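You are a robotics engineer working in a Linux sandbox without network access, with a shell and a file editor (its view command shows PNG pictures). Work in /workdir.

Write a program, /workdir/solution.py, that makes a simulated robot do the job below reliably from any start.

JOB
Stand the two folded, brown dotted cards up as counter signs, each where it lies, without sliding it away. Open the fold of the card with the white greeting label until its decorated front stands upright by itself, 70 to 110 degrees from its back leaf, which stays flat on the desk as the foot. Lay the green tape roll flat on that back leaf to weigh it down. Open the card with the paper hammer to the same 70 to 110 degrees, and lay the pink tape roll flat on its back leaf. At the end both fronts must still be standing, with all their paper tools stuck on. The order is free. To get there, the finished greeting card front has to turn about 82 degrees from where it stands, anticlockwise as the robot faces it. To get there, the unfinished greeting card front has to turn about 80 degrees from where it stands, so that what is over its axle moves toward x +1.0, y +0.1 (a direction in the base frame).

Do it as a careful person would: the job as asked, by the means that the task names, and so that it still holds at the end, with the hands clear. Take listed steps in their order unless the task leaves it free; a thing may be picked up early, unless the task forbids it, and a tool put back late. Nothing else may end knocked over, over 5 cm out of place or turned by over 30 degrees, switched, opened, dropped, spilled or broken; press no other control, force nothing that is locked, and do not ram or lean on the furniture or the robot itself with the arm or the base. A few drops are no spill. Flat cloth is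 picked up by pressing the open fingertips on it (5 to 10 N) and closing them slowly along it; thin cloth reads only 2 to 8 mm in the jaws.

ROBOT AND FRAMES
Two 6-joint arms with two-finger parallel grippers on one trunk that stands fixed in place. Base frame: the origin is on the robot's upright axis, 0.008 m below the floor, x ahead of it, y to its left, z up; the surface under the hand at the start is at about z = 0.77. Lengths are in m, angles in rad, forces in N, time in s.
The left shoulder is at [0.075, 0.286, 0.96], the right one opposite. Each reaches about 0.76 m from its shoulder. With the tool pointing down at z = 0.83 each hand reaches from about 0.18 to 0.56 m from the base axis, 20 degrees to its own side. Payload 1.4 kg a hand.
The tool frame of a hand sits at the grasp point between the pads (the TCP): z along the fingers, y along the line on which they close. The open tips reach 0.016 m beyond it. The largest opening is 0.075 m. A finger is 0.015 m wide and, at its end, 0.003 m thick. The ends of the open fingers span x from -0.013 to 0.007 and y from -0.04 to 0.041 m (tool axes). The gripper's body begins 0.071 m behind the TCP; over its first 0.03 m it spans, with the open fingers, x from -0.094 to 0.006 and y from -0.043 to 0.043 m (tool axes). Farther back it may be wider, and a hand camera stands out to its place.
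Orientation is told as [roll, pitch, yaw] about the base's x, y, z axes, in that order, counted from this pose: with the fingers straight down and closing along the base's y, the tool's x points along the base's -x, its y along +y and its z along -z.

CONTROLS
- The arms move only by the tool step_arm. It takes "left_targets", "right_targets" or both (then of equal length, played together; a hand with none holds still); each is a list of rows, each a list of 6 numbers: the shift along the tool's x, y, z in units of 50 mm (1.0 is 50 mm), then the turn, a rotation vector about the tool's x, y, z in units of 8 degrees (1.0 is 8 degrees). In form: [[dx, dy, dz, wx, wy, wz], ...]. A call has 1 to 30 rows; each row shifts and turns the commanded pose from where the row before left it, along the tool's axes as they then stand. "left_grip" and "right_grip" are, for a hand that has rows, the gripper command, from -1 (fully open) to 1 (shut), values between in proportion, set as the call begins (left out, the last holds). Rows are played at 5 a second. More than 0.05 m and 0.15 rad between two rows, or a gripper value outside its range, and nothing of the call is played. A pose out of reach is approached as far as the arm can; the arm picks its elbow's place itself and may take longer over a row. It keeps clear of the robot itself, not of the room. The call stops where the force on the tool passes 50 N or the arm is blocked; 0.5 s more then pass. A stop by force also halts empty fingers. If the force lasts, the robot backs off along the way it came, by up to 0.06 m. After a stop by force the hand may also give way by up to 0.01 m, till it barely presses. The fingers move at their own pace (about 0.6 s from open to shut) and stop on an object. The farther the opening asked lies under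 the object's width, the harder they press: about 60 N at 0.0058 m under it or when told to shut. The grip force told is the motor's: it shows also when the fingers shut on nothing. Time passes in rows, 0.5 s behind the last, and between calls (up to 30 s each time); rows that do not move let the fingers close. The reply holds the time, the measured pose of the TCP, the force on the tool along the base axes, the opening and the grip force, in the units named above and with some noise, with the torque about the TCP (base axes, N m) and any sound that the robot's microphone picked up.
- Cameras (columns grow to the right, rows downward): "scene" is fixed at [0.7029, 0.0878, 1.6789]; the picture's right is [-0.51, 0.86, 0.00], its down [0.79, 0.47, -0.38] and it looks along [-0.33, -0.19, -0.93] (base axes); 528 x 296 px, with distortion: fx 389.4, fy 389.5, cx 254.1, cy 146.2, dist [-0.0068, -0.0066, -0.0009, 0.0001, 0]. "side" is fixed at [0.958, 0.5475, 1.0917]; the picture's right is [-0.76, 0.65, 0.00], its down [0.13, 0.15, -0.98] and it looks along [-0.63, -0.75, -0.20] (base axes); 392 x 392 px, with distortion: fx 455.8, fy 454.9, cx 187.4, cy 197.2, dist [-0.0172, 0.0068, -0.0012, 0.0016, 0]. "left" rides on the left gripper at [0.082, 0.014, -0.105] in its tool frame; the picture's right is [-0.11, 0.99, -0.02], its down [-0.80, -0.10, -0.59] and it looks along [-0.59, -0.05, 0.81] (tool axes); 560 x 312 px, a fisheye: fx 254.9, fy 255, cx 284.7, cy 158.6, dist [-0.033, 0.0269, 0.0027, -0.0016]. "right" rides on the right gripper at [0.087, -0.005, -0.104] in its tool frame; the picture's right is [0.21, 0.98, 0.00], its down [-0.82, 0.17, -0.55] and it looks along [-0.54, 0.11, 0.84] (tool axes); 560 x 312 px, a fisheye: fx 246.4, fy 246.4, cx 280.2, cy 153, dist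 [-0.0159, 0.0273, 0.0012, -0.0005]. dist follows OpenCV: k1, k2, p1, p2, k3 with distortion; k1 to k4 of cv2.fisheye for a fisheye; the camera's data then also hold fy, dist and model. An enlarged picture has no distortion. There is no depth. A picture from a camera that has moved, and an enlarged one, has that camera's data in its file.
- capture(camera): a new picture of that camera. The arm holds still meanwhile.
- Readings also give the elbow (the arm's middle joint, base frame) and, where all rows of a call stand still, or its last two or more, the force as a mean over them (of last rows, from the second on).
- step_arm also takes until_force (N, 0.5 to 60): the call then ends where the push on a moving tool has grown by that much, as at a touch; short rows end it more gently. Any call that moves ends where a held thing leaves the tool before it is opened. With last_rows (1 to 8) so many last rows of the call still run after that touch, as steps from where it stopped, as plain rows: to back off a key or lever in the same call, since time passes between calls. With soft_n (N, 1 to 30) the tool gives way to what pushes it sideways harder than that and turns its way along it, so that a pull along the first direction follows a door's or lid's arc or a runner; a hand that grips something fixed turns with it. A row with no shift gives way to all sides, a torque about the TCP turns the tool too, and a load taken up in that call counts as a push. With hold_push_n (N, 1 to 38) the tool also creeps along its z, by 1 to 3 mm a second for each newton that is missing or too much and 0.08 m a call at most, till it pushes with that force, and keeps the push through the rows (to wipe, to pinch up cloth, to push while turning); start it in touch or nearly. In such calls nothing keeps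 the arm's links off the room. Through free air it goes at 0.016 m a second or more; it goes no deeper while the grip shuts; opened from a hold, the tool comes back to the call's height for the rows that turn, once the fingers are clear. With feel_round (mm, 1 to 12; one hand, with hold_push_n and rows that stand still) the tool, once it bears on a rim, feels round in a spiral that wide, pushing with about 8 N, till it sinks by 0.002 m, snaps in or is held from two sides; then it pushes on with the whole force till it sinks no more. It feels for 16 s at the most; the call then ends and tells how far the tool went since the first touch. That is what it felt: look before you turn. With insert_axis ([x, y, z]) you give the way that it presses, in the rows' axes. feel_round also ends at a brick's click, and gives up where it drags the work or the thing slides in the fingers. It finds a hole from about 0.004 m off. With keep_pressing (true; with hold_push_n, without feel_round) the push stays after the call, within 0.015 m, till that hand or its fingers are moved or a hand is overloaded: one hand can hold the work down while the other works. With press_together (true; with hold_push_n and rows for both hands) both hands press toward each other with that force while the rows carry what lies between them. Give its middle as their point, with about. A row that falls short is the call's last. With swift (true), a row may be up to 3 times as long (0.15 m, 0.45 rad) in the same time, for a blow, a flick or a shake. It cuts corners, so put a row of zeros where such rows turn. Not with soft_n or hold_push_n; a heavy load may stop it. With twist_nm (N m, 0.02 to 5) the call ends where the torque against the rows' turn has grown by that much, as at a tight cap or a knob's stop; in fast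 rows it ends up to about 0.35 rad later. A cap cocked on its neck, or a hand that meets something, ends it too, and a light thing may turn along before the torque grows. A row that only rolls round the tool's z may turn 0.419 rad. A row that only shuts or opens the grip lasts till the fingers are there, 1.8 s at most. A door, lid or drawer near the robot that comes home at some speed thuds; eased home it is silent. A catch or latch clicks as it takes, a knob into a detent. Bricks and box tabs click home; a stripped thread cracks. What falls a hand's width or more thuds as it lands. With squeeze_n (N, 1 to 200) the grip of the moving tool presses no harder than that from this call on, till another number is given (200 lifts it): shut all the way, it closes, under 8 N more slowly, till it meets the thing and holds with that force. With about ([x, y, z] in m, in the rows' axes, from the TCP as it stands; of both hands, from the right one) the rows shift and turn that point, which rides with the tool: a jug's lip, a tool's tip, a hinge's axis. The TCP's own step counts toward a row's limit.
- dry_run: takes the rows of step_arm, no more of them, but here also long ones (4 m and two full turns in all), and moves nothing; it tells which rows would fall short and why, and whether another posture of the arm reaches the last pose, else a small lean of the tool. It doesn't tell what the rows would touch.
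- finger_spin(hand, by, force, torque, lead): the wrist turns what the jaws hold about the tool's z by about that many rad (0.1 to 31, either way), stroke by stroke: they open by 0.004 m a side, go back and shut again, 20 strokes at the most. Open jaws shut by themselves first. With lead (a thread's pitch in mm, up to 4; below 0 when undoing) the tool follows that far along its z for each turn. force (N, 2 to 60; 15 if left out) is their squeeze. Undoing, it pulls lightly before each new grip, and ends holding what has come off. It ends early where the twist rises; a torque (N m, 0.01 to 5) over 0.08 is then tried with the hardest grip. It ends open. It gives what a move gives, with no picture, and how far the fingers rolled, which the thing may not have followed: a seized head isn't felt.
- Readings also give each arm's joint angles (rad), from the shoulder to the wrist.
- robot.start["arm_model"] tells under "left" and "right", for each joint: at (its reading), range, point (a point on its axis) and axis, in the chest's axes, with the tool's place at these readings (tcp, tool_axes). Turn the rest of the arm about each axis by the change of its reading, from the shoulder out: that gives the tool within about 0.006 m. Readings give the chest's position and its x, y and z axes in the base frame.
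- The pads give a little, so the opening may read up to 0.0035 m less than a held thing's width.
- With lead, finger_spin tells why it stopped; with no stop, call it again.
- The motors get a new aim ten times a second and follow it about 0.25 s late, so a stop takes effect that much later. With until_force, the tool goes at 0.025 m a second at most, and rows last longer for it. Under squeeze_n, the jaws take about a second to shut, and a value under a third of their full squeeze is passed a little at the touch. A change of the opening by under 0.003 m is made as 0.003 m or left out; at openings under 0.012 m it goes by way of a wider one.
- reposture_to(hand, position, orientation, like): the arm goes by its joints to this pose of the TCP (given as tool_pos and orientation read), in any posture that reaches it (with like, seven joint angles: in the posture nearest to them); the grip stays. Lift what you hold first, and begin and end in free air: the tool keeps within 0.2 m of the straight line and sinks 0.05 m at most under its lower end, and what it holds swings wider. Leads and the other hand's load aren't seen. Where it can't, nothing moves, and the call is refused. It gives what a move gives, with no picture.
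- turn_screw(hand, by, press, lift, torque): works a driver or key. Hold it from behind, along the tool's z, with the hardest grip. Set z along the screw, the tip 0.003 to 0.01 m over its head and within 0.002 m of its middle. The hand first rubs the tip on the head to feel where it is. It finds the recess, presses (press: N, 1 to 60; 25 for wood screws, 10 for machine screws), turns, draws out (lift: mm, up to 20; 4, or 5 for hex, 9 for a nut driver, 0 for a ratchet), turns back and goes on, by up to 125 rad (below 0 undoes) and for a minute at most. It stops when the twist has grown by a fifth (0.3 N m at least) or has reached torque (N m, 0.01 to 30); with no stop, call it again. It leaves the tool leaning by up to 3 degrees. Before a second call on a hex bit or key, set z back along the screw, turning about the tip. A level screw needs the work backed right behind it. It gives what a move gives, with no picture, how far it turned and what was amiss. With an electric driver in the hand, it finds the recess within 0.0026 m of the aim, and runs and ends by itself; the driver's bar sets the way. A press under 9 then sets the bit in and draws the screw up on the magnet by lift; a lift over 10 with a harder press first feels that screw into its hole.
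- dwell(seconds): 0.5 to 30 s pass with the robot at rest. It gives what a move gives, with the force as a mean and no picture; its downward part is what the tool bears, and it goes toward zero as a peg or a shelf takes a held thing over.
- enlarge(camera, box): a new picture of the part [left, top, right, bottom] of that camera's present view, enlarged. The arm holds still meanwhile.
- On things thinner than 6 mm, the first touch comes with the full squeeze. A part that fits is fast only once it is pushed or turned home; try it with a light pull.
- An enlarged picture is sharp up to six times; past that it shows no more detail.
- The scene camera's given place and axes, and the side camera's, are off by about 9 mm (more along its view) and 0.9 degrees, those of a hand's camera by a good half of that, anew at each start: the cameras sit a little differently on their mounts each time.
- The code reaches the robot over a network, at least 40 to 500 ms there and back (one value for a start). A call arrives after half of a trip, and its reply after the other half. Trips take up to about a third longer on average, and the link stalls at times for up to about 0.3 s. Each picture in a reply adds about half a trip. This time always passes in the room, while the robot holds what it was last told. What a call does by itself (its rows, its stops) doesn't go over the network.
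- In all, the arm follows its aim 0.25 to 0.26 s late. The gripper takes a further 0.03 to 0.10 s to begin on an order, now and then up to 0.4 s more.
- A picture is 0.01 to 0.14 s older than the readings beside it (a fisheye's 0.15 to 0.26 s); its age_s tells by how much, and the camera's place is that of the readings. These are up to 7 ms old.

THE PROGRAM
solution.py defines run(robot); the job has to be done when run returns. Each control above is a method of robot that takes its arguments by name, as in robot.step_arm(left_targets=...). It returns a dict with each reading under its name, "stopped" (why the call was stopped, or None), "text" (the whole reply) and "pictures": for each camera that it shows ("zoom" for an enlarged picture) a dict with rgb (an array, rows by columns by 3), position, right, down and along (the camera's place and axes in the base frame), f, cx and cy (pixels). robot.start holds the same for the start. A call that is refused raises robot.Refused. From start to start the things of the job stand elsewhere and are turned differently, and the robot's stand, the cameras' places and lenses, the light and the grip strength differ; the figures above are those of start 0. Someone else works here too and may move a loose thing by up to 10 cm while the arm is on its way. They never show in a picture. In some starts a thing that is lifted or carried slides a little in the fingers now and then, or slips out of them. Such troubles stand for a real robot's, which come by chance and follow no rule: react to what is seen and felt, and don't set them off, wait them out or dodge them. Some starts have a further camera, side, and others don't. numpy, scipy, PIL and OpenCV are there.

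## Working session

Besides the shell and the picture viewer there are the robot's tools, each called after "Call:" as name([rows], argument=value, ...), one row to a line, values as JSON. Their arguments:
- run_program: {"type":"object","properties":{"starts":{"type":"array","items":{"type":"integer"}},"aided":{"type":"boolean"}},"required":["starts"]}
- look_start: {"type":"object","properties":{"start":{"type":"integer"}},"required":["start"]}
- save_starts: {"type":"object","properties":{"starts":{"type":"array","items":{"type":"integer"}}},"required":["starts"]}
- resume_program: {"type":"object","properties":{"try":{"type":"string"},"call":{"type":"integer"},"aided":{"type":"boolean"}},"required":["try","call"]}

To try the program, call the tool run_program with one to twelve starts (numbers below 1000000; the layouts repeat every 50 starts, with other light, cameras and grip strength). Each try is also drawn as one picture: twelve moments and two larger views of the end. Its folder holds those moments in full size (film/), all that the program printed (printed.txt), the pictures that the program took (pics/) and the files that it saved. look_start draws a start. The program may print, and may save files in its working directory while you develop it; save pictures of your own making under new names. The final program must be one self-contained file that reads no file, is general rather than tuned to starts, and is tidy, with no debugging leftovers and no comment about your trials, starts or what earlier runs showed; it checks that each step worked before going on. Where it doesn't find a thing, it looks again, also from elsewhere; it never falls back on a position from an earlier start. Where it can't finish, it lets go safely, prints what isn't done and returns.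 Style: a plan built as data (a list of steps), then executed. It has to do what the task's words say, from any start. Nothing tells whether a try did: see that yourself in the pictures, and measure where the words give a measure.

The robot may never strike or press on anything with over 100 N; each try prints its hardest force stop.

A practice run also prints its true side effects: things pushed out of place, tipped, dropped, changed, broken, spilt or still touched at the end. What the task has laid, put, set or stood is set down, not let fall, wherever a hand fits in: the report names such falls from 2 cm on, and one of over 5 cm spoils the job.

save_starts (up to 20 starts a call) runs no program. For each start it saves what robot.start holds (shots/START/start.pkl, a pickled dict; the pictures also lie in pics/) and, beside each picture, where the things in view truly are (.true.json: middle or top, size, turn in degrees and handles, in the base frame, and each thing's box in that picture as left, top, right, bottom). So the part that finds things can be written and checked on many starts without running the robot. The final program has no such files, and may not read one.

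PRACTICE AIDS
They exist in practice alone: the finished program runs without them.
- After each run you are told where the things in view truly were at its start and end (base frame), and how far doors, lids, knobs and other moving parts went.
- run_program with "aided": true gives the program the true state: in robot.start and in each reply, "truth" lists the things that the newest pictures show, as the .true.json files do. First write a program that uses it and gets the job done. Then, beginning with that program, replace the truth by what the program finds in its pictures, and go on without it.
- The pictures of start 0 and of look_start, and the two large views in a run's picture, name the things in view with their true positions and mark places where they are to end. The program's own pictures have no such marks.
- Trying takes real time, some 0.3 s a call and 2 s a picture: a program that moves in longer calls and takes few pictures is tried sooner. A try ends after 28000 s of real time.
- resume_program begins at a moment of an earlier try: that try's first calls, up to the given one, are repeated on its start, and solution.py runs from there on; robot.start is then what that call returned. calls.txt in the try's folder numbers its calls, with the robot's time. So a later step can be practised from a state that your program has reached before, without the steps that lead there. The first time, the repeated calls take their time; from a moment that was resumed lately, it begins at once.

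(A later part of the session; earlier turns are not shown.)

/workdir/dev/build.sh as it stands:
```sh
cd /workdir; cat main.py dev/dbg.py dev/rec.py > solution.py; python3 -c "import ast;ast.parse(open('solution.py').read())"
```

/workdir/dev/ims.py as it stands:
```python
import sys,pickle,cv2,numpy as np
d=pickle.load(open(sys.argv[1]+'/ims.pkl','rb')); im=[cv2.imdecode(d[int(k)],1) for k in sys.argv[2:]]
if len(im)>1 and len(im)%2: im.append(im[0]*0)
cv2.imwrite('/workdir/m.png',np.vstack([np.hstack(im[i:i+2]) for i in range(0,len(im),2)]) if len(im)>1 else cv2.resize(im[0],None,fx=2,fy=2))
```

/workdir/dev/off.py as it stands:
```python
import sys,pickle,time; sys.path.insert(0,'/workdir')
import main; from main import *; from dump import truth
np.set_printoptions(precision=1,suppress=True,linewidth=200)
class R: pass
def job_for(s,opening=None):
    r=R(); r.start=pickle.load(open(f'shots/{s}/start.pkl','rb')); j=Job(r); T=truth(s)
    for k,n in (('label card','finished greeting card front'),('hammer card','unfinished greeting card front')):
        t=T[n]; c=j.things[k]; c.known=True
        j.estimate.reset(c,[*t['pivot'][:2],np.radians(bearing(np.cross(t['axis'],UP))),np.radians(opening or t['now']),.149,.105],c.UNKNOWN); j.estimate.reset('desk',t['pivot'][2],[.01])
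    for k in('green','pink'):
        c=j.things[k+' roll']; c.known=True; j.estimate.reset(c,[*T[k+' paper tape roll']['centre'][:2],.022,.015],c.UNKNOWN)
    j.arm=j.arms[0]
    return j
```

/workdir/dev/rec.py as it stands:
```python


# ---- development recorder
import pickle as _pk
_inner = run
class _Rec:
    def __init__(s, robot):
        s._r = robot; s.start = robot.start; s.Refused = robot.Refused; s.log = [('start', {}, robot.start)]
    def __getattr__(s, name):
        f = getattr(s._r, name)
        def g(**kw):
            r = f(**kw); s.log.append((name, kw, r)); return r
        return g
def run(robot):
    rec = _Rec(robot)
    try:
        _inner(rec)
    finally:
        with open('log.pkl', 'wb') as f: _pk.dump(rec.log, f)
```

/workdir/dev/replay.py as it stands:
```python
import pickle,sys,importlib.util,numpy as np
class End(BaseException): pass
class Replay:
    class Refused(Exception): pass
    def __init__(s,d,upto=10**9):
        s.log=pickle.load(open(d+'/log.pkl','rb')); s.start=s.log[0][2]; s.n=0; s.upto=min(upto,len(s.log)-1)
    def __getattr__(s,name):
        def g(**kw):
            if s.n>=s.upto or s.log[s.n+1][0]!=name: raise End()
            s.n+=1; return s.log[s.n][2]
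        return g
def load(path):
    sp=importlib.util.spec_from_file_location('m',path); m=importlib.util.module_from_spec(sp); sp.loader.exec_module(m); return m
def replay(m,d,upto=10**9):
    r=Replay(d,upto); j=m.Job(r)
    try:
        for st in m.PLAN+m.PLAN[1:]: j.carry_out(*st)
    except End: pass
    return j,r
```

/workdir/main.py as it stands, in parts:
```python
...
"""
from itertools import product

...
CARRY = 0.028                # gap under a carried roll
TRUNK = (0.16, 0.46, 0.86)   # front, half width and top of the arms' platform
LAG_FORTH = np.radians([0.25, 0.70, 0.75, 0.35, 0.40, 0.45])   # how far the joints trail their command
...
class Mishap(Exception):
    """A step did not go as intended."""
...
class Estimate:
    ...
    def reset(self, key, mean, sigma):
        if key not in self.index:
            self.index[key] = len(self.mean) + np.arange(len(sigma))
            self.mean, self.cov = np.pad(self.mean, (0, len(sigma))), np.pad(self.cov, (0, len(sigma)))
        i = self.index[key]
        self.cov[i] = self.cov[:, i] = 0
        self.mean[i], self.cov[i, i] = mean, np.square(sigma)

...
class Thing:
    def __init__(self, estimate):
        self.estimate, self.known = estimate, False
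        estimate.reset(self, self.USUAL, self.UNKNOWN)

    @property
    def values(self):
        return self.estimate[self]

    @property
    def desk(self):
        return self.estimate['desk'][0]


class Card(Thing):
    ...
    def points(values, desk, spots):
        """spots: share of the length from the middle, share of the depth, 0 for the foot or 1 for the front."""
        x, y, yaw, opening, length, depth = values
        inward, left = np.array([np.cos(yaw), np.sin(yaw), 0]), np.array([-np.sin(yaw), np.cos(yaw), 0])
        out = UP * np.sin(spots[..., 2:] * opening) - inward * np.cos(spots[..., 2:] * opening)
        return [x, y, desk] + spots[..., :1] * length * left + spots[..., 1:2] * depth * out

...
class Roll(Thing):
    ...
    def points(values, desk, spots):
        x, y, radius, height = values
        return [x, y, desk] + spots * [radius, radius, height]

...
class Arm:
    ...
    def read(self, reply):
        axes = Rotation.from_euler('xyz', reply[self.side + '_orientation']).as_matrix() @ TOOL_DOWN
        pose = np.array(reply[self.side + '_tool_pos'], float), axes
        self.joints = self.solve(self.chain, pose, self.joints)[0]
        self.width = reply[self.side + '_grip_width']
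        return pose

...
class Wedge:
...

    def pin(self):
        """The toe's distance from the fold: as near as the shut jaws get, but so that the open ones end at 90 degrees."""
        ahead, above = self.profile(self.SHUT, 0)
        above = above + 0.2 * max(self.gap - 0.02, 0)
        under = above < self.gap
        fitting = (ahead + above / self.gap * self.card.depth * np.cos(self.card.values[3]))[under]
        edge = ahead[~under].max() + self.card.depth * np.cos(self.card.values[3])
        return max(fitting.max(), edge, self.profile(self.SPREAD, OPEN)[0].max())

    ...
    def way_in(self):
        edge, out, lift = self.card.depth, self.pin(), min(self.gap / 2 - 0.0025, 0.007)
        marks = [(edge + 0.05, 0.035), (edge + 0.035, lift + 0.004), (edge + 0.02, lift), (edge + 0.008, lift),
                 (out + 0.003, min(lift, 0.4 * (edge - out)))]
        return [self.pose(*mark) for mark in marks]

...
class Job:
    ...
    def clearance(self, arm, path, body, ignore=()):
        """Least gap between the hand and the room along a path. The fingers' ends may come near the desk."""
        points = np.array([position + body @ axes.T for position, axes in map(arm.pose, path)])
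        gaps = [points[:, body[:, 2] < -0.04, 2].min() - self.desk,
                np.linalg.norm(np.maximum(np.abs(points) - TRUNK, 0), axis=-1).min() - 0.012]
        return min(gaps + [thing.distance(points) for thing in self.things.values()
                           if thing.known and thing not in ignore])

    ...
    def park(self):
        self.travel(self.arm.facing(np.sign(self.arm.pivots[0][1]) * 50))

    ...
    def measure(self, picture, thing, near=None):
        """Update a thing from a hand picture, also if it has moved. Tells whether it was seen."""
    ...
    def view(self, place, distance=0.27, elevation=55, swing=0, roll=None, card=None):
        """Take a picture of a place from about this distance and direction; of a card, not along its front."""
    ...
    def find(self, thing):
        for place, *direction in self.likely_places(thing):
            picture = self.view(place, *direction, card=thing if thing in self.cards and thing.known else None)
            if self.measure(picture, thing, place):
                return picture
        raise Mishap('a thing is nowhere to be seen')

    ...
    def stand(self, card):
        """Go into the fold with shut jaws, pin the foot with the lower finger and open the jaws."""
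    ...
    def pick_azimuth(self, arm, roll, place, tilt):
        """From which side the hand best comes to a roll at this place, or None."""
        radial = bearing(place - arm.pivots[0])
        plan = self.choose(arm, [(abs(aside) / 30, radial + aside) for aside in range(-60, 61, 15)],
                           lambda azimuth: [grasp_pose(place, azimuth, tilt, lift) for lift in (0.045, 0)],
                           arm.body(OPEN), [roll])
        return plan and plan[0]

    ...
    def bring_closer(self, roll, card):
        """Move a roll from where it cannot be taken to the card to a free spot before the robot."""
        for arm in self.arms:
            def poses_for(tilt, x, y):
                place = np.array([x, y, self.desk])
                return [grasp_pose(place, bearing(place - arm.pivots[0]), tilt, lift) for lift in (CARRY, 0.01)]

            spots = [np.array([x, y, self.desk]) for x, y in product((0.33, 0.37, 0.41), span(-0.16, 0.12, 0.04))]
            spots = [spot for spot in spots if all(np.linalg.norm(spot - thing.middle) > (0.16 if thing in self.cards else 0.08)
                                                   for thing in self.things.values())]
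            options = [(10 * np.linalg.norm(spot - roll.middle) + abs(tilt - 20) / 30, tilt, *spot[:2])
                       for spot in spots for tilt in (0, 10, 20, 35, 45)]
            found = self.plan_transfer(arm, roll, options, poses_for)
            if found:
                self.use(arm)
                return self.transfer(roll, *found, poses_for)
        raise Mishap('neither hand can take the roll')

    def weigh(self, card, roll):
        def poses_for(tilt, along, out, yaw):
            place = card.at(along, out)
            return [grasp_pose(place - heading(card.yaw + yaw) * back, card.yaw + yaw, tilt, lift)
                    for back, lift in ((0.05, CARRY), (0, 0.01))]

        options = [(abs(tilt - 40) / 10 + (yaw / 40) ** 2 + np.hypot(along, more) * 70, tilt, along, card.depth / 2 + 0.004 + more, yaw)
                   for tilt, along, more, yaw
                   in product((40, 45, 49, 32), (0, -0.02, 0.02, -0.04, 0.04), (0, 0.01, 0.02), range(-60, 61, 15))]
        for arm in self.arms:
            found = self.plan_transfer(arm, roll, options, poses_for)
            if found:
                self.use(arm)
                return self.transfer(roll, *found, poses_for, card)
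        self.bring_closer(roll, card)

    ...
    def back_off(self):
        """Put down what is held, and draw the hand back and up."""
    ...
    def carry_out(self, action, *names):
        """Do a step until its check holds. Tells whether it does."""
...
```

View /workdir/m.png

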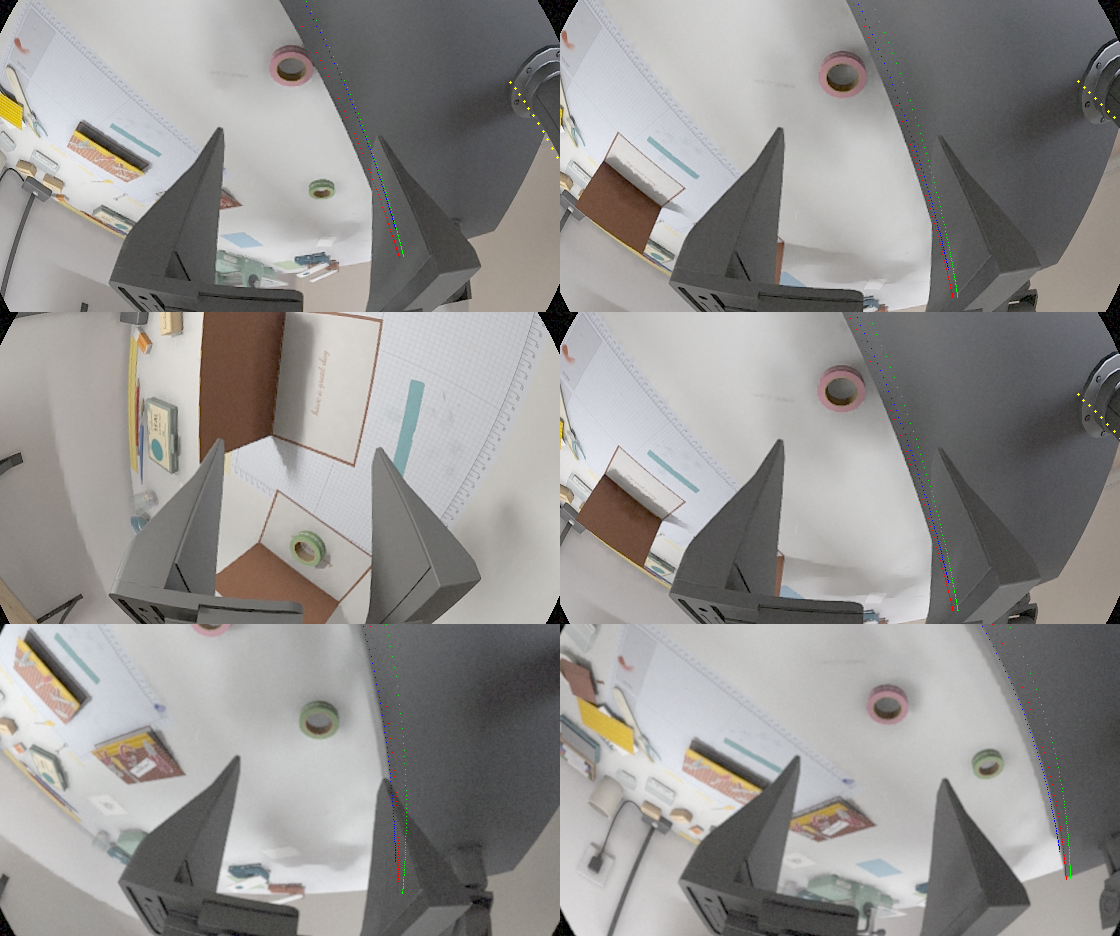

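```bash
cd /workdir; python3 - <<'E'
s=open('main.py').read()
def rep(a,b):
    global s
    assert s.count(a)==1,(s.count(a),a)
    s=s.replace(a,b)
rep("""axis=-1).min() - 0.012]
""","""axis=-1).min()]
        gaps += [np.linalg.norm(points[..., :2] - other.pivots[0][:2], axis=-1).min() - 0.06 for other in self.arms]
""")
rep("TRUNK = (0.16, 0.46, 0.86)   # front, half width and top of the arms' platform","TRUNK = (0.167, 0.46, 0.865)  # front, half width and top of the arms' platform")
rep("radial + aside) for aside in range(-60, 61, 15)]","radial + aside) for aside in range(-90, 91, 15)]")
rep("for tilt in (0, 10, 20, 35, 45)]","for tilt in (-20, -10, 0, 10, 20, 35, 45)]")
rep("""    def weigh(self, card, roll):
""","""    def weigh(self, card, roll):
        if card.opening < 65:
            raise Mishap('the card does not stand')

""")
rep("""            picture = self.view(place, *direction, card=thing if thing in self.cards and thing.known else None)
            if self.measure(picture, thing, place):
                return picture
""","""            with suppress(Mishap):
                picture = self.view(place, *direction, card=thing if thing in self.cards and thing.known else None)
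                if self.measure(picture, thing, place):
                    return picture
""")
rep("from itertools import product","from contextlib import suppress\nfrom itertools import product")
open('main.py','w').write(s)
E
sh dev/build.sh
cat > dev/cover.py <<'E'
exec(open('/workdir/dev/off.py').read())
s=int(sys.argv[1]); j=job_for(s,90); card=j.things[sys.argv[2]+' card']; roll=j.things['pink roll']; j.estimate.reset(j.things['green roll'],[2,2,.022,.015],roll.UNKNOWN)
j.use=lambda arm: setattr(j,'arm',arm)
out=[]
j.transfer=lambda roll,az,plan,pf,card=None: out.append('%s%s%d'%(j.arm.side[0].upper() if card else j.arm.side[0],'' if card else '>',plan[0]))
ys=np.arange(.35,-.36,-.07); print('desk',j.desk,'y',ys*100); worst=0
for x in eval(sys.argv[3]):
    out.clear()
    for y in ys:
        j.estimate.reset(roll,[x,y,.022,.015],roll.UNKNOWN); t=time.time()
        try: j.weigh(card,roll)
        except Mishap: out.append('--')
        worst=max(worst,time.time()-t)
    print('%.3f'%x,' '.join('%6s'%o for o in out),flush=True)
print('worst s',worst)
E
(OMP_NUM_THREADS=1 python3 dev/cover.py 11 hammer "(.185,.2,.22,.25,.3,.4,.5)" > /tmp/a.txt & OMP_NUM_THREADS=1 python3 dev/cover.py 1 label "(.185,.2,.22,.25,.3,.4,.5,.57)" > /tmp/b.txt; wait); cat /tmp/a.txt /tmp/b.txt
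```

```text
desk 0.771 y [ 35.  28.  21.  14.   7.  -0.  -7. -14. -21. -28. -35.]
0.185     --     --     --     --     --     --     --     --     --     --     --
0.200  l>-10  l>-20    l>0    R49    R49    r>0    L49    L49    r>0  r>-20    r>0
0.220    l>0    R49    R45    R40    R40    R40    R45    L40    L45    L49    r>0
0.250    R49    R40    R40    R40    R40    R40    R40    R40    R40    R40    R40
0.300    R49    R40    R40    R40    R40    R40    R40    R40    R40    R40    R40
0.400    L40    L40     --    R40    R40    R40    R40    R40    R40    R40    R40
0.500   l>20   l>20     --    R40    R40    R40    R40    R40    R40    R40    R40
worst s 1.6542460918426514
desk 0.756 y [ 35.  28.  21.  14.   7.  -0.  -7. -14. -21. -28. -35.]
0.185     --     --     --     --     --     --     --     --     --     --     --
0.200    l>0  l>-20    l>0    r>0    r>0    r>0    r>0    r>0    r>0  r>-20    r>0
0.220    l>0    l>0    R49    R49    R49    R49    L45    L45    r>0    r>0    r>0
0.250    R49    R49    R49    R49    R49    R49    R49    R49    R49    R49    R49
0.300    R49    R49    R49    R49    R49    R49    R49    R49    R49    R49    R49
0.400    L45    R49    R49    R49    R49    R49    R49    R49    R49    R49    R49
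0.500    L45    L45    R49    R49    R49    R49    R49    R49    R49    R49    R49
0.570    L45    L45    L45    R49    R49    R49    R49    R49    R49    R49    R49
worst s 2.720216751098633
```

Call:
run_program(starts=[19,3,11], aided=true)

```text
start 19: the program ran to its end; ended at 278 s after 159 calls; force stops 0; side effects: none; picture: runs/009_start19/film.png
truly, at the start (base frame, m): finished greeting card front middle [0.527, 0.082, 0.772], turned to 7.8 degrees (shut 0.0, open 120.0); green paper tape roll middle [0.228, 0.087, 0.771], turned -108.0 degrees; finished greeting card middle [0.527, 0.082, 0.764], turned -2.0 degrees; unfinished greeting card front middle [0.592, -0.115, 0.774], turned to 10.0 degrees (shut 0.0, open 120.0); pink paper tape roll middle [0.286, -0.065, 0.771], turned 37.0 degrees; unfinished greeting card middle [0.591, -0.115, 0.764], turned -80.0 degrees; long-nosed paper pliers middle [0.474, 0.082, 0.773], turned -2.0 degrees; glued greeting label middle [0.521, 0.097, 0.77], turned 15.0 degrees; paper clamp middle [0.518, 0.068, 0.775], turned -2.0 degrees; paper spirit level middle [0.495, -0.108, 0.764], turned -78.0 degrees; glued yellow paper screwdriver middle [0.563, 0.093, 0.771], turned -2.0 degrees; red paper pliers middle [0.578, 0.066, 0.775], turned -2.0 degrees; red paper screwdriver middle [0.581, -0.116, 0.777], turned -80.0 degrees; grey paper spanner middle [0.563, -0.074, 0.779], turned -80.0 degrees; white tag scrap middle [0.394, 0.399, 0.764], turned -79.0 degrees; blue paper pliers middle [0.585, -0.165, 0.778], turned -80.0 degrees
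truly, at the end (base frame, m): 
truly, parts that move: finished greeting card front turns from 0 (shut) to 120 (open) degrees: 7.8 at the start, 7.8 to 89.5 on the way, 86 at the end; unfinished greeting card front turns from 0 (shut) to 120 (open) degrees: 10 at the start, 10 to 86.4 on the way, 86.1 at the end; tag hole punch lever turns from 0 (shut) to 18 (open) degrees: -0 at the start, -0 to -0 on the way, -0 at the end; circle punch lever turns from 0 (shut) to 18 (open) degrees: -0 at the start, -0 to -0 on the way, -0 at the end

start 3: the program ran to its end; ended at 311 s after 166 calls; force stops 0; side effects: none; picture: runs/009_start3/film.png
truly, at the start (base frame, m): finished greeting card front middle [0.501, 0.123, 0.768], turned to 7.8 degrees (shut 0.0, open 120.0); green paper tape roll middle [0.266, -0.007, 0.768], turned 120.0 degrees; finished greeting card middle [0.501, 0.123, 0.761], turned -1.0 degrees; unfinished greeting card front middle [0.571, -0.072, 0.771], turned to 10.0 degrees (shut 0.0, open 120.0); pink paper tape roll middle [0.347, 0.024, 0.768], turned 82.0 degrees; unfinished greeting card middle [0.57, -0.072, 0.761], turned -78.0 degrees; white tag scrap middle [0.35, 0.44, 0.761], turned -53.0 degrees; circle punch lever middle [0.419, 0.549, 0.805], turned to -0.0 degrees (shut 0.0, open 18.0); paper spirit level middle [0.474, -0.068, 0.761], turned -77.0 degrees; circle punch middle [0.42, 0.549, 0.778], turned -87.0 degrees; tag hole punch lever middle [0.414, 0.638, 0.805], turned to -0.0 degrees (shut 0.0, open 18.0); tag hole punch middle [0.415, 0.639, 0.778], turned -87.0 degrees; grey paper spanner middle [0.542, -0.032, 0.775], turned -78.0 degrees; red paper screwdriver middle [0.561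, -0.073, 0.774], turned -78.0 degrees; long-nosed paper pliers middle [0.448, 0.122, 0.77], turned -1.0 degrees; blue paper pliers middle [0.566, -0.122, 0.774], turned -78.0 degrees
truly, at the end (base frame, m): finished greeting card front middle [0.501, 0.18, 0.813], turned to 80.3 degrees (shut 0.0, open 120.0); green paper tape roll middle [0.504, 0.134, 0.768], turned 111.0 degrees; finished greeting card middle [0.501, 0.136, 0.761], turned 0.0 degrees; unfinished greeting card front middle [0.631, -0.058, 0.814], turned to 85.1 degrees (shut 0.0, open 120.0); pink paper tape roll middle [0.587, -0.066, 0.769], turned 34.0 degrees; unfinished greeting card middle [0.584, -0.068, 0.761], turned -79.0 degrees; circle punch lever middle [0.419, 0.549, 0.805], turned to -0.0 degrees (shut 0.0, open 18.0); white tag scrap middle [0.35, 0.44, 0.761], turned -53.0 degrees; tag hole punch lever middle [0.414, 0.638, 0.805], turned to -0.0 degrees (shut 0.0, open 18.0); circle punch middle [0.42, 0.549, 0.778], turned -87.0 degrees; narrow white card scrap middle [0.418, -0.468, 0.761], turned -84.0 degrees; tag hole punch middle [0.415, 0.639, 0.778], turned -87.0 degrees; happy birthday stamp block middle [0.483, -0.454, 0.775], turned -93.0 degrees; happy birthday cling stamp middle [0.483, -0.454, 0.763], turned -93.0 degrees; copper ink pad lid middle [0.499, -0.584, 0.776], turned to -0.0 degrees (shut 0.0, open 178.0); press crank middle [0.565, 0.457, 0.876], turned to 0.0 degrees (shut 0.0, open 360.0)
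truly, parts that move: finished greeting card front turns from 0 (shut) to 120 (open) degrees: 7.8 at the start, 7.8 to 81 on the way, 80.3 at the end; unfinished greeting card front turns from 0 (shut) to 120 (open) degrees: 10 at the start, 10 to 85.5 on the way, 85.1 at the end; circle punch lever turns from 0 (shut) to 18 (open) degrees: -0 at the start, -0 to -0 on the way, -0 at the end; tag hole punch lever turns from 0 (shut) to 18 (open) degrees: -0 at the start, -0 to -0 on the way, -0 at the end; press crank turns from 0 (shut) to 360 (open) degrees: 0 at the start, 0 to 0 on the way, 0 at the end; copper ink pad lid turns from 0 (shut) to 178 (open) degrees: -0 at the start, -0 to -0 on the way, -0 at the end
weigh label card green roll - a thing is not where it was

start 11: the program ran to its end; ended at 566 s after 288 calls; force stops 0; side effects: none; picture: runs/009_start11/film.png
truly, at the start (base frame, m): finished greeting card front middle [0.499, 0.167, 0.778], turned to 7.8 degrees (shut 0.0, open 120.0); green paper tape roll middle [0.259, 0.212, 0.778], turned 170.0 degrees; finished greeting card middle [0.499, 0.167, 0.77], turned -1.0 degrees; unfinished greeting card front middle [0.569, -0.028, 0.78], turned to 10.0 degrees (shut 0.0, open 120.0); pink paper tape roll middle [0.201, -0.036, 0.778], turned 25.0 degrees; unfinished greeting card middle [0.568, -0.028, 0.77], turned -78.0 degrees; long-nosed paper pliers middle [0.446, 0.166, 0.779], turned -1.0 degrees; glued greeting label middle [0.493, 0.182, 0.776], turned 17.0 degrees; paper clamp middle [0.491, 0.153, 0.781], turned -1.0 degrees; paper spirit level middle [0.472, -0.024, 0.77], turned -77.0 degrees; glued yellow paper screwdriver middle [0.535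, 0.179, 0.777], turned -1.0 degrees; red paper screwdriver middle [0.559, -0.029, 0.783], turned -78.0 degrees; red paper pliers middle [0.551, 0.153, 0.781], turned -1.0 degrees; grey paper spanner middle [0.54, 0.012, 0.785], turned -78.0 degrees; blue paper pliers middle [0.564, -0.078, 0.784], turned -78.0 degrees; white tag scrap middle [0.339, 0.483, 0.77], turned -31.0 degrees
truly, at the end (base frame, m): finished greeting card front middle [0.503, 0.218, 0.823], turned to 87.4 degrees (shut 0.0, open 120.0); green paper tape roll middle [0.504, 0.162, 0.778], turned 158.0 degrees; finished greeting card middle [0.502, 0.167, 0.77], turned -1.0 degrees; unfinished greeting card front middle [0.621, -0.016, 0.823], turned to 88.0 degrees (shut 0.0, open 120.0); pink paper tape roll middle [0.201, -0.036, 0.778], turned 25.0 degrees; unfinished greeting card middle [0.571, -0.027, 0.77], turned -78.0 degrees; white tag scrap middle [0.339, 0.483, 0.77], turned -31.0 degrees; narrow white card scrap middle [0.416, -0.424, 0.77], turned -84.0 degrees; circle punch middle [0.419, 0.593, 0.788], turned -87.0 degrees; tag hole punch lever middle [0.413, 0.683, 0.814], turned to -0.0 degrees (shut 0.0, open 18.0); copper ink pad lid middle [0.496, -0.54, 0.785], turned to -0.0 degrees (shut 0.0, open 178.0); happy birthday stamp block middle [0.482, -0.367, 0.784], turned -60.0 degrees; copper ink pad middle [0.497, -0.54, 0.777], turned -87.0 degrees; wide white card scrap middle [0.439, -0.663, 0.77], turned -91.0 degrees; happy birthday cling stamp middle [0.482, -0.367, 0.773], turned -60.0 degrees; tag hole punch middle [0.414, 0.683, 0.788], turned -87.0 degrees
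truly, parts that move: finished greeting card front turns from 0 (shut) to 120 (open) degrees: 7.8 at the start, 7.7 to 87.7 on the way, 87.4 at the end; unfinished greeting card front turns from 0 (shut) to 120 (open) degrees: 10 at the start, 10 to 88.3 on the way, 88 at the end; circle punch lever turns from 0 (shut) to 18 (open) degrees: -0 at the start, -0 to -0 on the way, -0 at the end; tag hole punch lever turns from 0 (shut) to 18 (open) degrees: -0 at the start, -0 to -0 on the way, -0 at the end; press crank turns from 0 (shut) to 360 (open) degrees: 0 at the start, 0 to 0 on the way, 0 at the end; copper ink pad lid turns from 0 (shut) to 178 (open) degrees: -0 at the start, -0 to -0 on the way, -0 at the end
weigh hammer card pink roll - a thing is not where it was
weigh hammer card pink roll - a thing is not where it was
weigh hammer card pink roll - a thing is not where it was
weigh hammer card pink roll - a thing is not where it was
weigh hammer card pink roll - a thing is not where it was
weigh hammer card pink roll - a thing is not where it was
weigh hammer card pink roll - a thing is not where it was
weigh hammer card pink roll - a thing is not where it was
weigh hammer card pink roll - a thing is not where it was
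weigh hammer card pink roll - a thing is not where it was
weigh hammer card pink roll - a thing is not where it was
weigh hammer card pink roll - a thing is not where it was
weigh hammer card pink roll - a thing is not where it was
weigh hammer card pink roll - a thing is not where it was
not done: weigh hammer card pink roll
```

```bash
cd /workdir; cp main.py dev/main_v3.py; python3 dev/drift.py runs/009_*; grep -h "choose stand" runs/009_*/dbg.txt;  grep -m1 -B6 -A12 '!!' runs/009_start11/dbg.txt | cut -c1-170; grep -m1 -A22 " stand cpu" runs/009_start19/dbg.txt | grep line | cut -c1-120; n=$(grep -m1 -B1 '!!' runs/009_start11/dbg.txt | head -1 | sed 's/ *#\([0-9]*\).*/\1/'); python3 dev/ims.py runs/009_start11 $n
```

```text
== runs/009_start11
h stand #39 10: (0,0|10) (0,0|11) (0,0|22) (1,-0|29) (1,-0|37) (1,-0|46) (1,-0|56) (0,0|58)
h stand #60 58: (0,0|58) (1,-0|56) (1,-0|53) (3,0|53) (2,1|73) (3,0|81) (3,0|88)
l stand #79 8: (0,0|8) (0,0|19) (-1,-0|26) (-1,-0|34) (-1,-0|45) (-1,-0|54) (-2,1|55)
l stand #101 55: (0,0|55) (0,-1|54) (0,-1|52) (1,-2|70) (1,-2|83) (3,-2|88)
l set_down #134 88: (0,0|88) (0,-2|87)
  total hammer 3 mm 0.0 deg open 88.0
  total label 3 mm 0.0 deg open 87.4
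== runs/009_start19
h stand #27 10: (0,0|10) (0,0|27) (1,-0|26) (2,1|22) (3,0|27) (3,0|35) (3,0|44) (3,1|54) (3,0|53 T1) (3,0|53)
h stand #48 53: (0,0|53) (0,0|50) (0,1|43) (1,1|51) (3,0|68) (3,0|79) (5,1|86)
l stand #67 8: (0,0|8) (0,0|18) (0,0|26) (1,0|35) (1,0|44) (1,0|54) (0,0|54 T1) (0,0|54)
l stand #88 54: (0,0|54) (0,0|53) (1,0|71) (1,0|82) (1,0|90) (1,0|89)
l set_down #122 89: (0,0|88) (0,0|86)
h set_down #144 86: (0,0|86)
  total hammer 9 mm -1.2 deg open 86.1
  total label 1 mm 0.6 deg open 86.0
== runs/009_start3
h stand #27 10: (0,0|10) (0,0|20) (0,0|28) (0,0|36) (0,0|46) (2,-0|54) (2,-0|55)
h stand #48 55: (0,0|55) (0,0|53) (0,0|52) (4,0|52) (4,0|70) (5,-0|82) (6,1|86) (6,1|85)
l stand #67 8: (0,0|8) (1,0|8) (1,-1|8) (1,0|17) (1,1|26) (1,1|34) (1,2|41) (2,2|51) (2,2|52)
l stand #88 52: (0,0|52) (-0,-1|49) (5,-2|54) (7,-3|65) (9,-3|75) (12,-4|81) (13,-3|80)
l set_down #129 80: (0,0|80)
h set_down #151 85: (5,0|85)
  total hammer 13 mm -0.5 deg open 85.1
  total label 13 mm 1.2 deg open 80.3
  choose stand right [(0, 0, 57, -90, 'pin 91.4')] gap 12.2 leeway 0.79 elbow 1.90
  choose stand right [(0, 0, 57, -90, 'pin 44.1')] gap 12.2 leeway 0.80 elbow 1.65
  choose stand right [(0, 0, 60.5, 90, 'pin 94.3')] gap 6.5 leeway 0.62 elbow 1.03
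  choose stand right [(0, -10, 57, 90, 'pin 43.4')] gap 12.2 leeway 0.78 elbow 0.92
  choose stand right [(0, 0, 57, 90, 'pin 91.0')] gap 12.2 leeway 0.37 elbow 2.12
  choose stand right [(0, 0, 57, 90, 'pin 44.1')] gap 12.2 leeway 0.36 elbow 1.87
  choose stand right [(0, 0, 60.5, 90, 'pin 94.7')] gap 6.5 leeway 0.60 elbow 1.08
  choose stand right [(0, 0, 57, 90, 'pin 44.1')] gap 12.2 leeway 0.64 elbow 0.75
  choose stand right [(0, 0, 57, 90, 'pin 91.3')] gap 12.2 leeway 0.33 elbow 2.10
  choose stand right [(0, 0, 57, 90, 'pin 44.1')] gap 12.2 leeway 0.32 elbow 1.85
  choose stand right [(0, 0, 57, 90, 'pin 98.3')] gap 12.2 leeway 0.65 elbow 0.96
  choose stand right [(0, -10, 57, 90, 'pin 43.4')] gap 12.2 leeway 0.73 elbow 0.96
  #15 see label card True ['0.98/92/0'] xy [493.7 228.6] yaw 89.7 open 8.0 size [150.4 105.9] | true [500. 219. 771.] yaw 89.4 open 7.8 desk 774.7
  #17 see hammer card True ['1.00/70/1'] xy [617.2  -7.8] yaw 12.4 open 10.3 size [148.7 105.7] | true [620. -17. 771.] yaw 11.5 open 10.0 desk 773.5
  #19 see label card True ['0.94/100/5'] xy [497.2 225.7] yaw 89.0 open 8.2 size [150.3 105.6] | true [500. 219. 771.] yaw 89.4 open 7.8 desk 775.6
  tips True [ 3.5  2.6 -1.5] -> [0.9 1.3 3.8] off [-0.   0.5 -0.2  4.2 -0.1 -2.6]
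  #22 see green roll False [] [ 0.  0. 22. 15.] | true [259. 212. 778.] tilt 0 desk 772.9
  #24 see green roll False [] [ 0.  0. 22. 15.] | true [259. 212. 778.] tilt 0 desk 772.9
!! the arm fell short
  #27 see green roll False [] [ 0.  0. 22. 15.] | true [259. 212. 778.] tilt 0 desk 772.9
  #29 see green roll False [] [ 0.  0. 22. 15.] | true [259. 212. 778.] tilt 0 desk 772.9
  #31 see green roll True ['1.00/18/0'] [258.9 221.6  22.   15. ] | true [259. 212. 778.] tilt 0 desk 772.9
!! the arm fell short
  #35 see pink roll False [] [ 0.  0. 22. 15.] | true [201. -36. 778.] tilt 0 desk 772.9
  #37 see pink roll True ['1.00/36/0'] [202.3 -23.7  22.   15. ] | true [201. -36. 778.] tilt 0 desk 772.9
  #39 see hammer card True ['1.00/72/3'] xy [621.   -9.1] yaw 11.6 open 10.2 size [147.8 105.2] | true [620. -17. 771.] yaw 11.5 open 10.0 desk 772.6
#39 stand cpu 7
  choose stand right [(0, 0, 57, -90, 'pin 91.4')] gap 12.2 leeway 0.79 elbow 1.90
    #41 line err [ 1.9 -0.6  1.2] tip h 12.1 w 0.0 Fz 0.5 [620. -17.] 10.0/0
  #42 see hammer card True ['0.95/64/1'] xy [620.4  -8.6] yaw 11.8 open 10.2 size [147.8 105.2] | true [620. -17. 771.] yaw 11.5 open 10.0 desk 772.6
    #43 line err [-0.2 -0.6 -0.1] tip h 6.6 w 0.0 Fz 1.5 [620. -17.] 10.0/0
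    #29 line err [ 0.6 -1.  -1.2] tip h 9.3 w 0.0 Fz 2.4 [ 642. -106.] 10.0/0
    #31 line err [-1.2  0.  -1.7] tip h 4.8 w 0.0 Fz 1.9 [ 642. -106.] 10.0/0
    #33 line err [0.6 0.4 0.3] tip h 7.0 w 0.0 Fz 2.2 [ 642. -106.] 10.0/0
    #35 line err [-0.1 -0.   0.4] tip h 5.9 w 0.0 Fz 1.6 [ 642. -106.] 26.7/0
    #36 line err [1.7 0.3 3.5] tip h -2.3 w 0.0 Fz 3.1 [ 643. -106.] 26.2/0
    #37 line err [3.3 1.  5.2] tip h -0.7 w 15.0 Fz -2.2 [ 644. -105.] 22.3/0
    #38 line err [3.4 0.9 5.3] tip h -0.7 w 30.0 Fz -2.2 [ 645. -105.] 27.4/0
    #39 line err [3.1 0.3 5.2] tip h -0.8 w 45.0 Fz -2.5 [ 645. -105.] 35.3/0
    #40 line err [3.3 0.7 5.2] tip h -0.9 w 59.9 Fz -1.9 [ 645. -105.] 44.0/0
    #41 line err [2.3 0.7 5.4] tip h -0.7 w 74.9 Fz -2.5 [ 645. -104.] 53.5/0
    #42 line err [-0.8 -0.7 -1.2] tip h 6.8 w 74.9 Fz -3.3 [ 645. -105.] 53.4/1
    #43 line err [-0.2  0.2 -0.4] tip h 7.6 w 54.9 Fz 2.0 [ 645. -105.] 52.7/0
    #44 line err [ 0.7  0.4 -0.3] tip h 7.7 w 35.0 Fz 2.3 [ 645. -105.] 52.7/0
    #45 line err [ 0.4 -0.6 -0.1] tip h 8.0 w 14.8 Fz 2.3 [ 645. -105.] 52.7/0
    #46 line err [0.3 0.3 1.3] tip h 13.4 w 14.8 Fz -6.0 [ 645. -105.] 52.7/0
```

View /workdir/m.png

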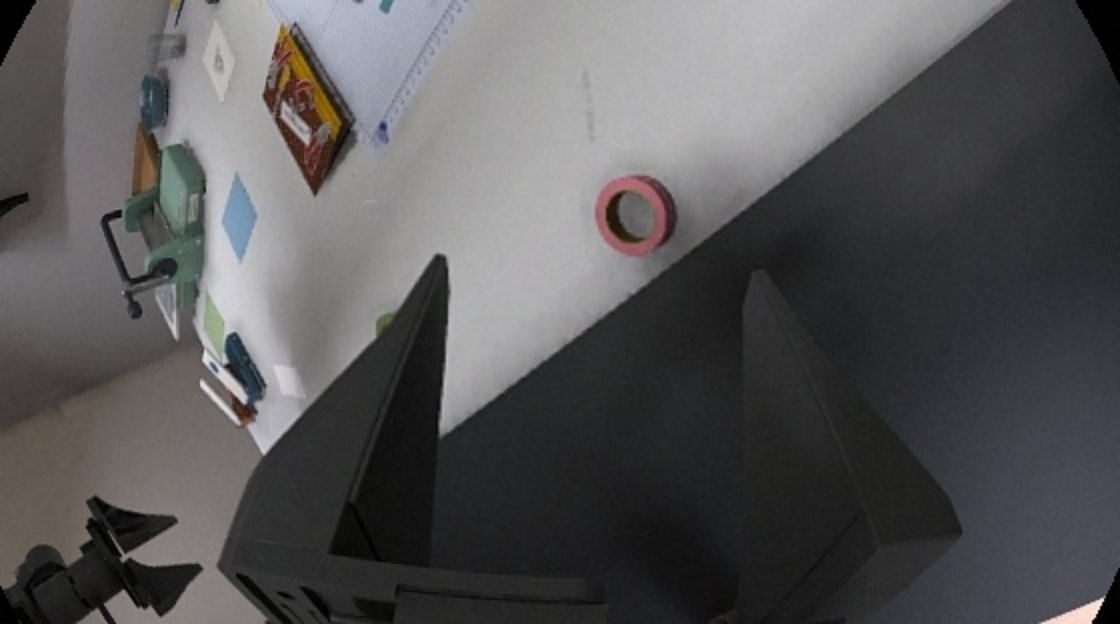

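```bash
cd /workdir
python3 - <<'E'
s=open('main.py').read()
def rep(a,b):
    global s
    assert s.count(a)==1,(s.count(a),a)
    s=s.replace(a,b)
rep("(out + 0.003, min(lift, 0.4 * (edge - out)))]","(out + 0.003, min(lift, 0.002 + self.margin))]")
rep("above = above + 0.2 * max(self.gap - 0.02, 0)","above = above + self.margin")
rep("""    def pin(self):""","""    @property
    def margin(self):
        return 0.2 * max(self.gap - 0.02, 0)

    def pin(self):""")
open('main.py','w').write(s)
E
cat > dev/x1.py <<'E'


def run(robot):
    global PRESS, STEPS
    job = Job(robot); job.carry_out('survey')
    for PRESS, STEPS in ((.001,5),(.001,5),(.006,5),(.012,5),(.003,5),(.006,2),(-.001,5),(.02,5),(.006,1),(.003,3),(.012,2)):
        for c in job.cards:
            job.find(c)
            if c.opening > 89: job.estimate.mean[job.estimate.index[c][3]] = np.radians(89)
            try: job.stand(c)
            except Mishap: job.back_off()
    for c in job.cards: job.find(c)
    job.park()
E
cat main.py dev/x1.py dev/dbg.py dev/rec.py > solution.py
grep -m1 -B9 '!! a thing' runs/009_start11/dbg.txt | cut -c1-150; n=$(grep -m1 -B1 '!! a thing' runs/009_start11/dbg.txt | head -1 | sed 's/ *#\([0-9]*\).*/\1/'); python3 dev/ims.py runs/009_start11 $n 22 27 29
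```

```text
  #156 see hammer card True ['1.00/73/4'] xy [626.5 -11.1] yaw 11.8 open 88.0 size [148.2 105.8] | true [623. -16. 771.] yaw 11.5 open 88.0 desk 770.1
  #158 see label card True ['0.73/48/27'] xy [496.4 225.7] yaw 89.4 open 86.9 size [150.4 105.6] | true [503. 220. 771.] yaw 89.4 open 87.4 desk 772.0
  tips True [-5.6  6.  -8.5] -> [-4.5  3.  -3.4] off [-0.2  0.6 -1.3  0.4 -1.5 -5.5]
#158 pick cpu 13
  #161 see pink roll True ['1.00/36/6'] [200.2 -31.6  21.7  15.3] | true [201. -36. 778.] tilt 0 desk 770.2
    #162 line err [-1.6  0.3  0.2] tip h 22.2 w 75.1 Fz 1.6 
  #163 see pink roll True ['0.89/36/1'] [200.4 -31.4  21.6  15.4] | true [201. -36. 778.] tilt 0 desk 770.2
    #164 line err [-1.2 -0.1 -0.8] tip h 1.0 w 75.1 Fz 1.0 
  #165 see pink roll False ['0.69/36/3', '0.69/36/3', '0.69/36/3', '0.67/36/3'] [200.4 -31.4  21.6  15.4] | true [201. -36. 778.] tilt 0 desk 770.2
!! a thing is not where it was
```

View /workdir/m.png

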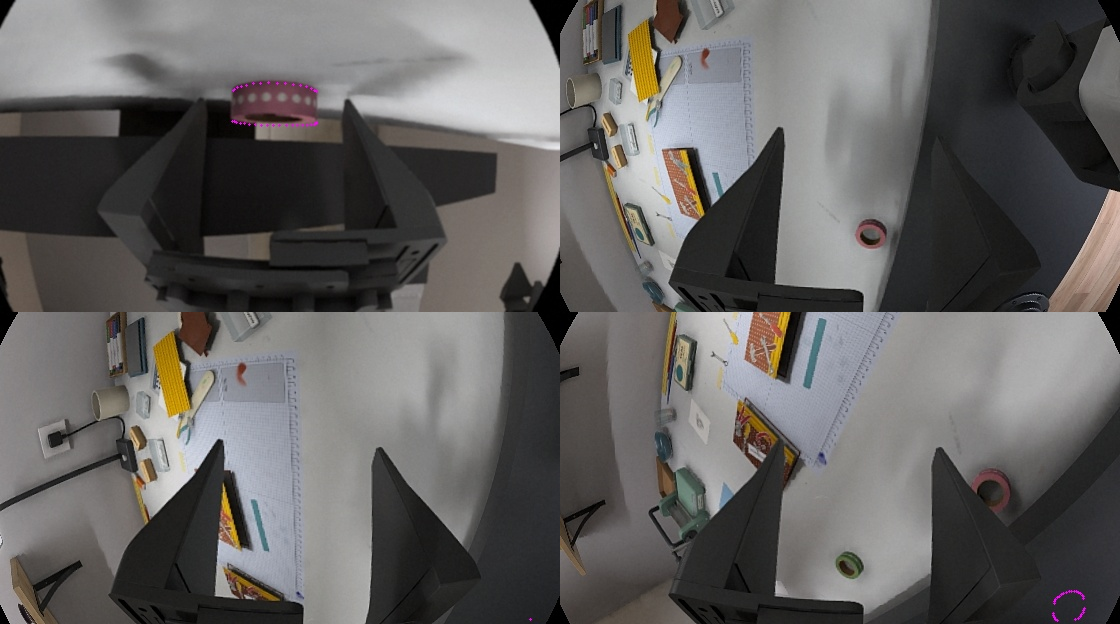

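Call:
run_program(starts=[3], aided=true)

```text
start 3: the program crashed; ended at 383 s after 181 calls; force stops 0; side effects: sample tipped; sample was pushed out of place; paper level was pushed out of place; card was pushed out of place; picture: runs/010_start3/film.png
truly, at the start (base frame, m): finished greeting card front middle [0.501, 0.123, 0.768], turned to 7.8 degrees (shut 0.0, open 120.0); green paper tape roll middle [0.266, -0.007, 0.768], turned 120.0 degrees; finished greeting card middle [0.501, 0.123, 0.761], turned -1.0 degrees; unfinished greeting card front middle [0.571, -0.072, 0.771], turned to 10.0 degrees (shut 0.0, open 120.0); pink paper tape roll middle [0.347, 0.024, 0.768], turned 82.0 degrees; unfinished greeting card middle [0.57, -0.072, 0.761], turned -78.0 degrees; white tag scrap middle [0.35, 0.44, 0.761], turned -53.0 degrees; circle punch lever middle [0.419, 0.549, 0.805], turned to -0.0 degrees (shut 0.0, open 18.0); paper spirit level middle [0.474, -0.068, 0.761], turned -77.0 degrees; circle punch middle [0.42, 0.549, 0.778], turned -87.0 degrees; tag hole punch lever middle [0.414, 0.638, 0.805], turned to -0.0 degrees (shut 0.0, open 18.0); tag hole punch middle [0.415, 0.639, 0.778], turned -87.0 degrees; grey paper spanner middle [0.542, -0.032, 0.775], turned -78.0 degrees; red paper screwdriver middle [0.561, -0.073, 0.774], turned -78.0 degrees; long-nosed paper pliers middle [0.448, 0.122, 0.77], turned -1.0 degrees; blue paper pliers middle [0.566, -0.122, 0.774], turned -78.0 degrees
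truly, at the end (base frame, m): finished greeting card front middle [0.572, -0.403, 0.776], turned to 57.9 degrees (shut 0.0, open 120.0); green paper tape roll middle [0.266, -0.007, 0.768], turned 120.0 degrees; finished greeting card middle [0.58, -0.384, 0.823], turned 140.0 degrees; unfinished greeting card front middle [0.628, 0.002, 0.813], turned to 81.2 degrees (shut 0.0, open 120.0); pink paper tape roll middle [0.347, 0.024, 0.768], turned 82.0 degrees; unfinished greeting card middle [0.585, -0.01, 0.761], turned -73.0 degrees; circle punch lever middle [0.419, 0.549, 0.805], turned to -0.0 degrees (shut 0.0, open 18.0); white tag scrap middle [0.35, 0.44, 0.761], turned -53.0 degrees; tag hole punch lever middle [0.414, 0.638, 0.805], turned to -0.0 degrees (shut 0.0, open 18.0); circle punch middle [0.42, 0.549, 0.778], turned -87.0 degrees; grey paper spanner middle [0.613, 0.045, 0.834], turned -73.0 degrees; tag hole punch middle [0.415, 0.639, 0.778], turned -87.0 degrees; paper hammer middle [0.617, 0.047, 0.815], turned -73.0 degrees; red paper screwdriver middle [0.627, 0.003, 0.824], turned -73.0 degrees; blue card panel middle [0.542, 0.35, 0.761], turned -91.0 degrees; press crank middle [0.565, 0.457, 0.876], turned to 0.0 degrees (shut 0.0, open 360.0)
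truly, parts that move: finished greeting card front turns from 0 (shut) to 120 (open) degrees: 7.8 at the start, 7.7 to 131.9 on the way, 57.9 at the end; unfinished greeting card front turns from 0 (shut) to 120 (open) degrees: 10 at the start, 10 to 91.5 on the way, 81.2 at the end; circle punch lever turns from 0 (shut) to 18 (open) degrees: -0 at the start, -0 to -0 on the way, -0 at the end; tag hole punch lever turns from 0 (shut) to 18 (open) degrees: -0 at the start, -0 to -0 on the way, -0 at the end; press crank turns from 0 (shut) to 360 (open) degrees: 0 at the start, 0 to 0 on the way, 0 at the end
Traceback (most recent call last):
  File "solution.py", line 1243, in run
    _inner(rec)
    ~~~~~~^^^^^
  File "solution.py", line 1223, in run
    try: _r0(robot)
         ~~~^^^^^^^
  File "solution.py", line 1138, in run
    job.find(c)
    ~~~~~~~~^^^
  File "solution.py", line 892, in find
    raise Mishap('a thing is nowhere to be seen')
<run_path>.Mishap: a thing is nowhere to be seen
```

```bash
cd /workdir; python3 dev/drift.py runs/010_*
```

```text
== runs/010_start3
h stand #27 10: (0,0|10) (0,0|21) (1,-0|28) (1,-0|35) (1,-0|44) (2,-0|53) (2,-0|56)
l stand #48 8: (0,0|8) (1,-1|16) (2,0|25) (1,0|33) (1,0|43) (3,-1|50) (2,0|51)
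h stand #69 56: (0,0|56) (0,0|55) (0,0|53) (1,1|68) (1,1|80) (2,1|88)
l stand #86 51: (0,0|51) (-0,2|49) (3,1|55) (12,1|59) (15,1|69) (20,2|76)
h stand #103 88: (0,0|88) (0,0|86) (0,0|92) (0,0|91)
l stand #120 76: (0,0|76) (2,-3|75) (2,-2|75) (2,-2|74) (3,0|72) (2,-1|80) (2,-1|89) (-1,3|90) (3,2|89) (2,3|88) (1,4|87)
  total hammer 25 mm -2.9 deg open 87.7
  total label 547 mm -219.5 deg open 57.9
```

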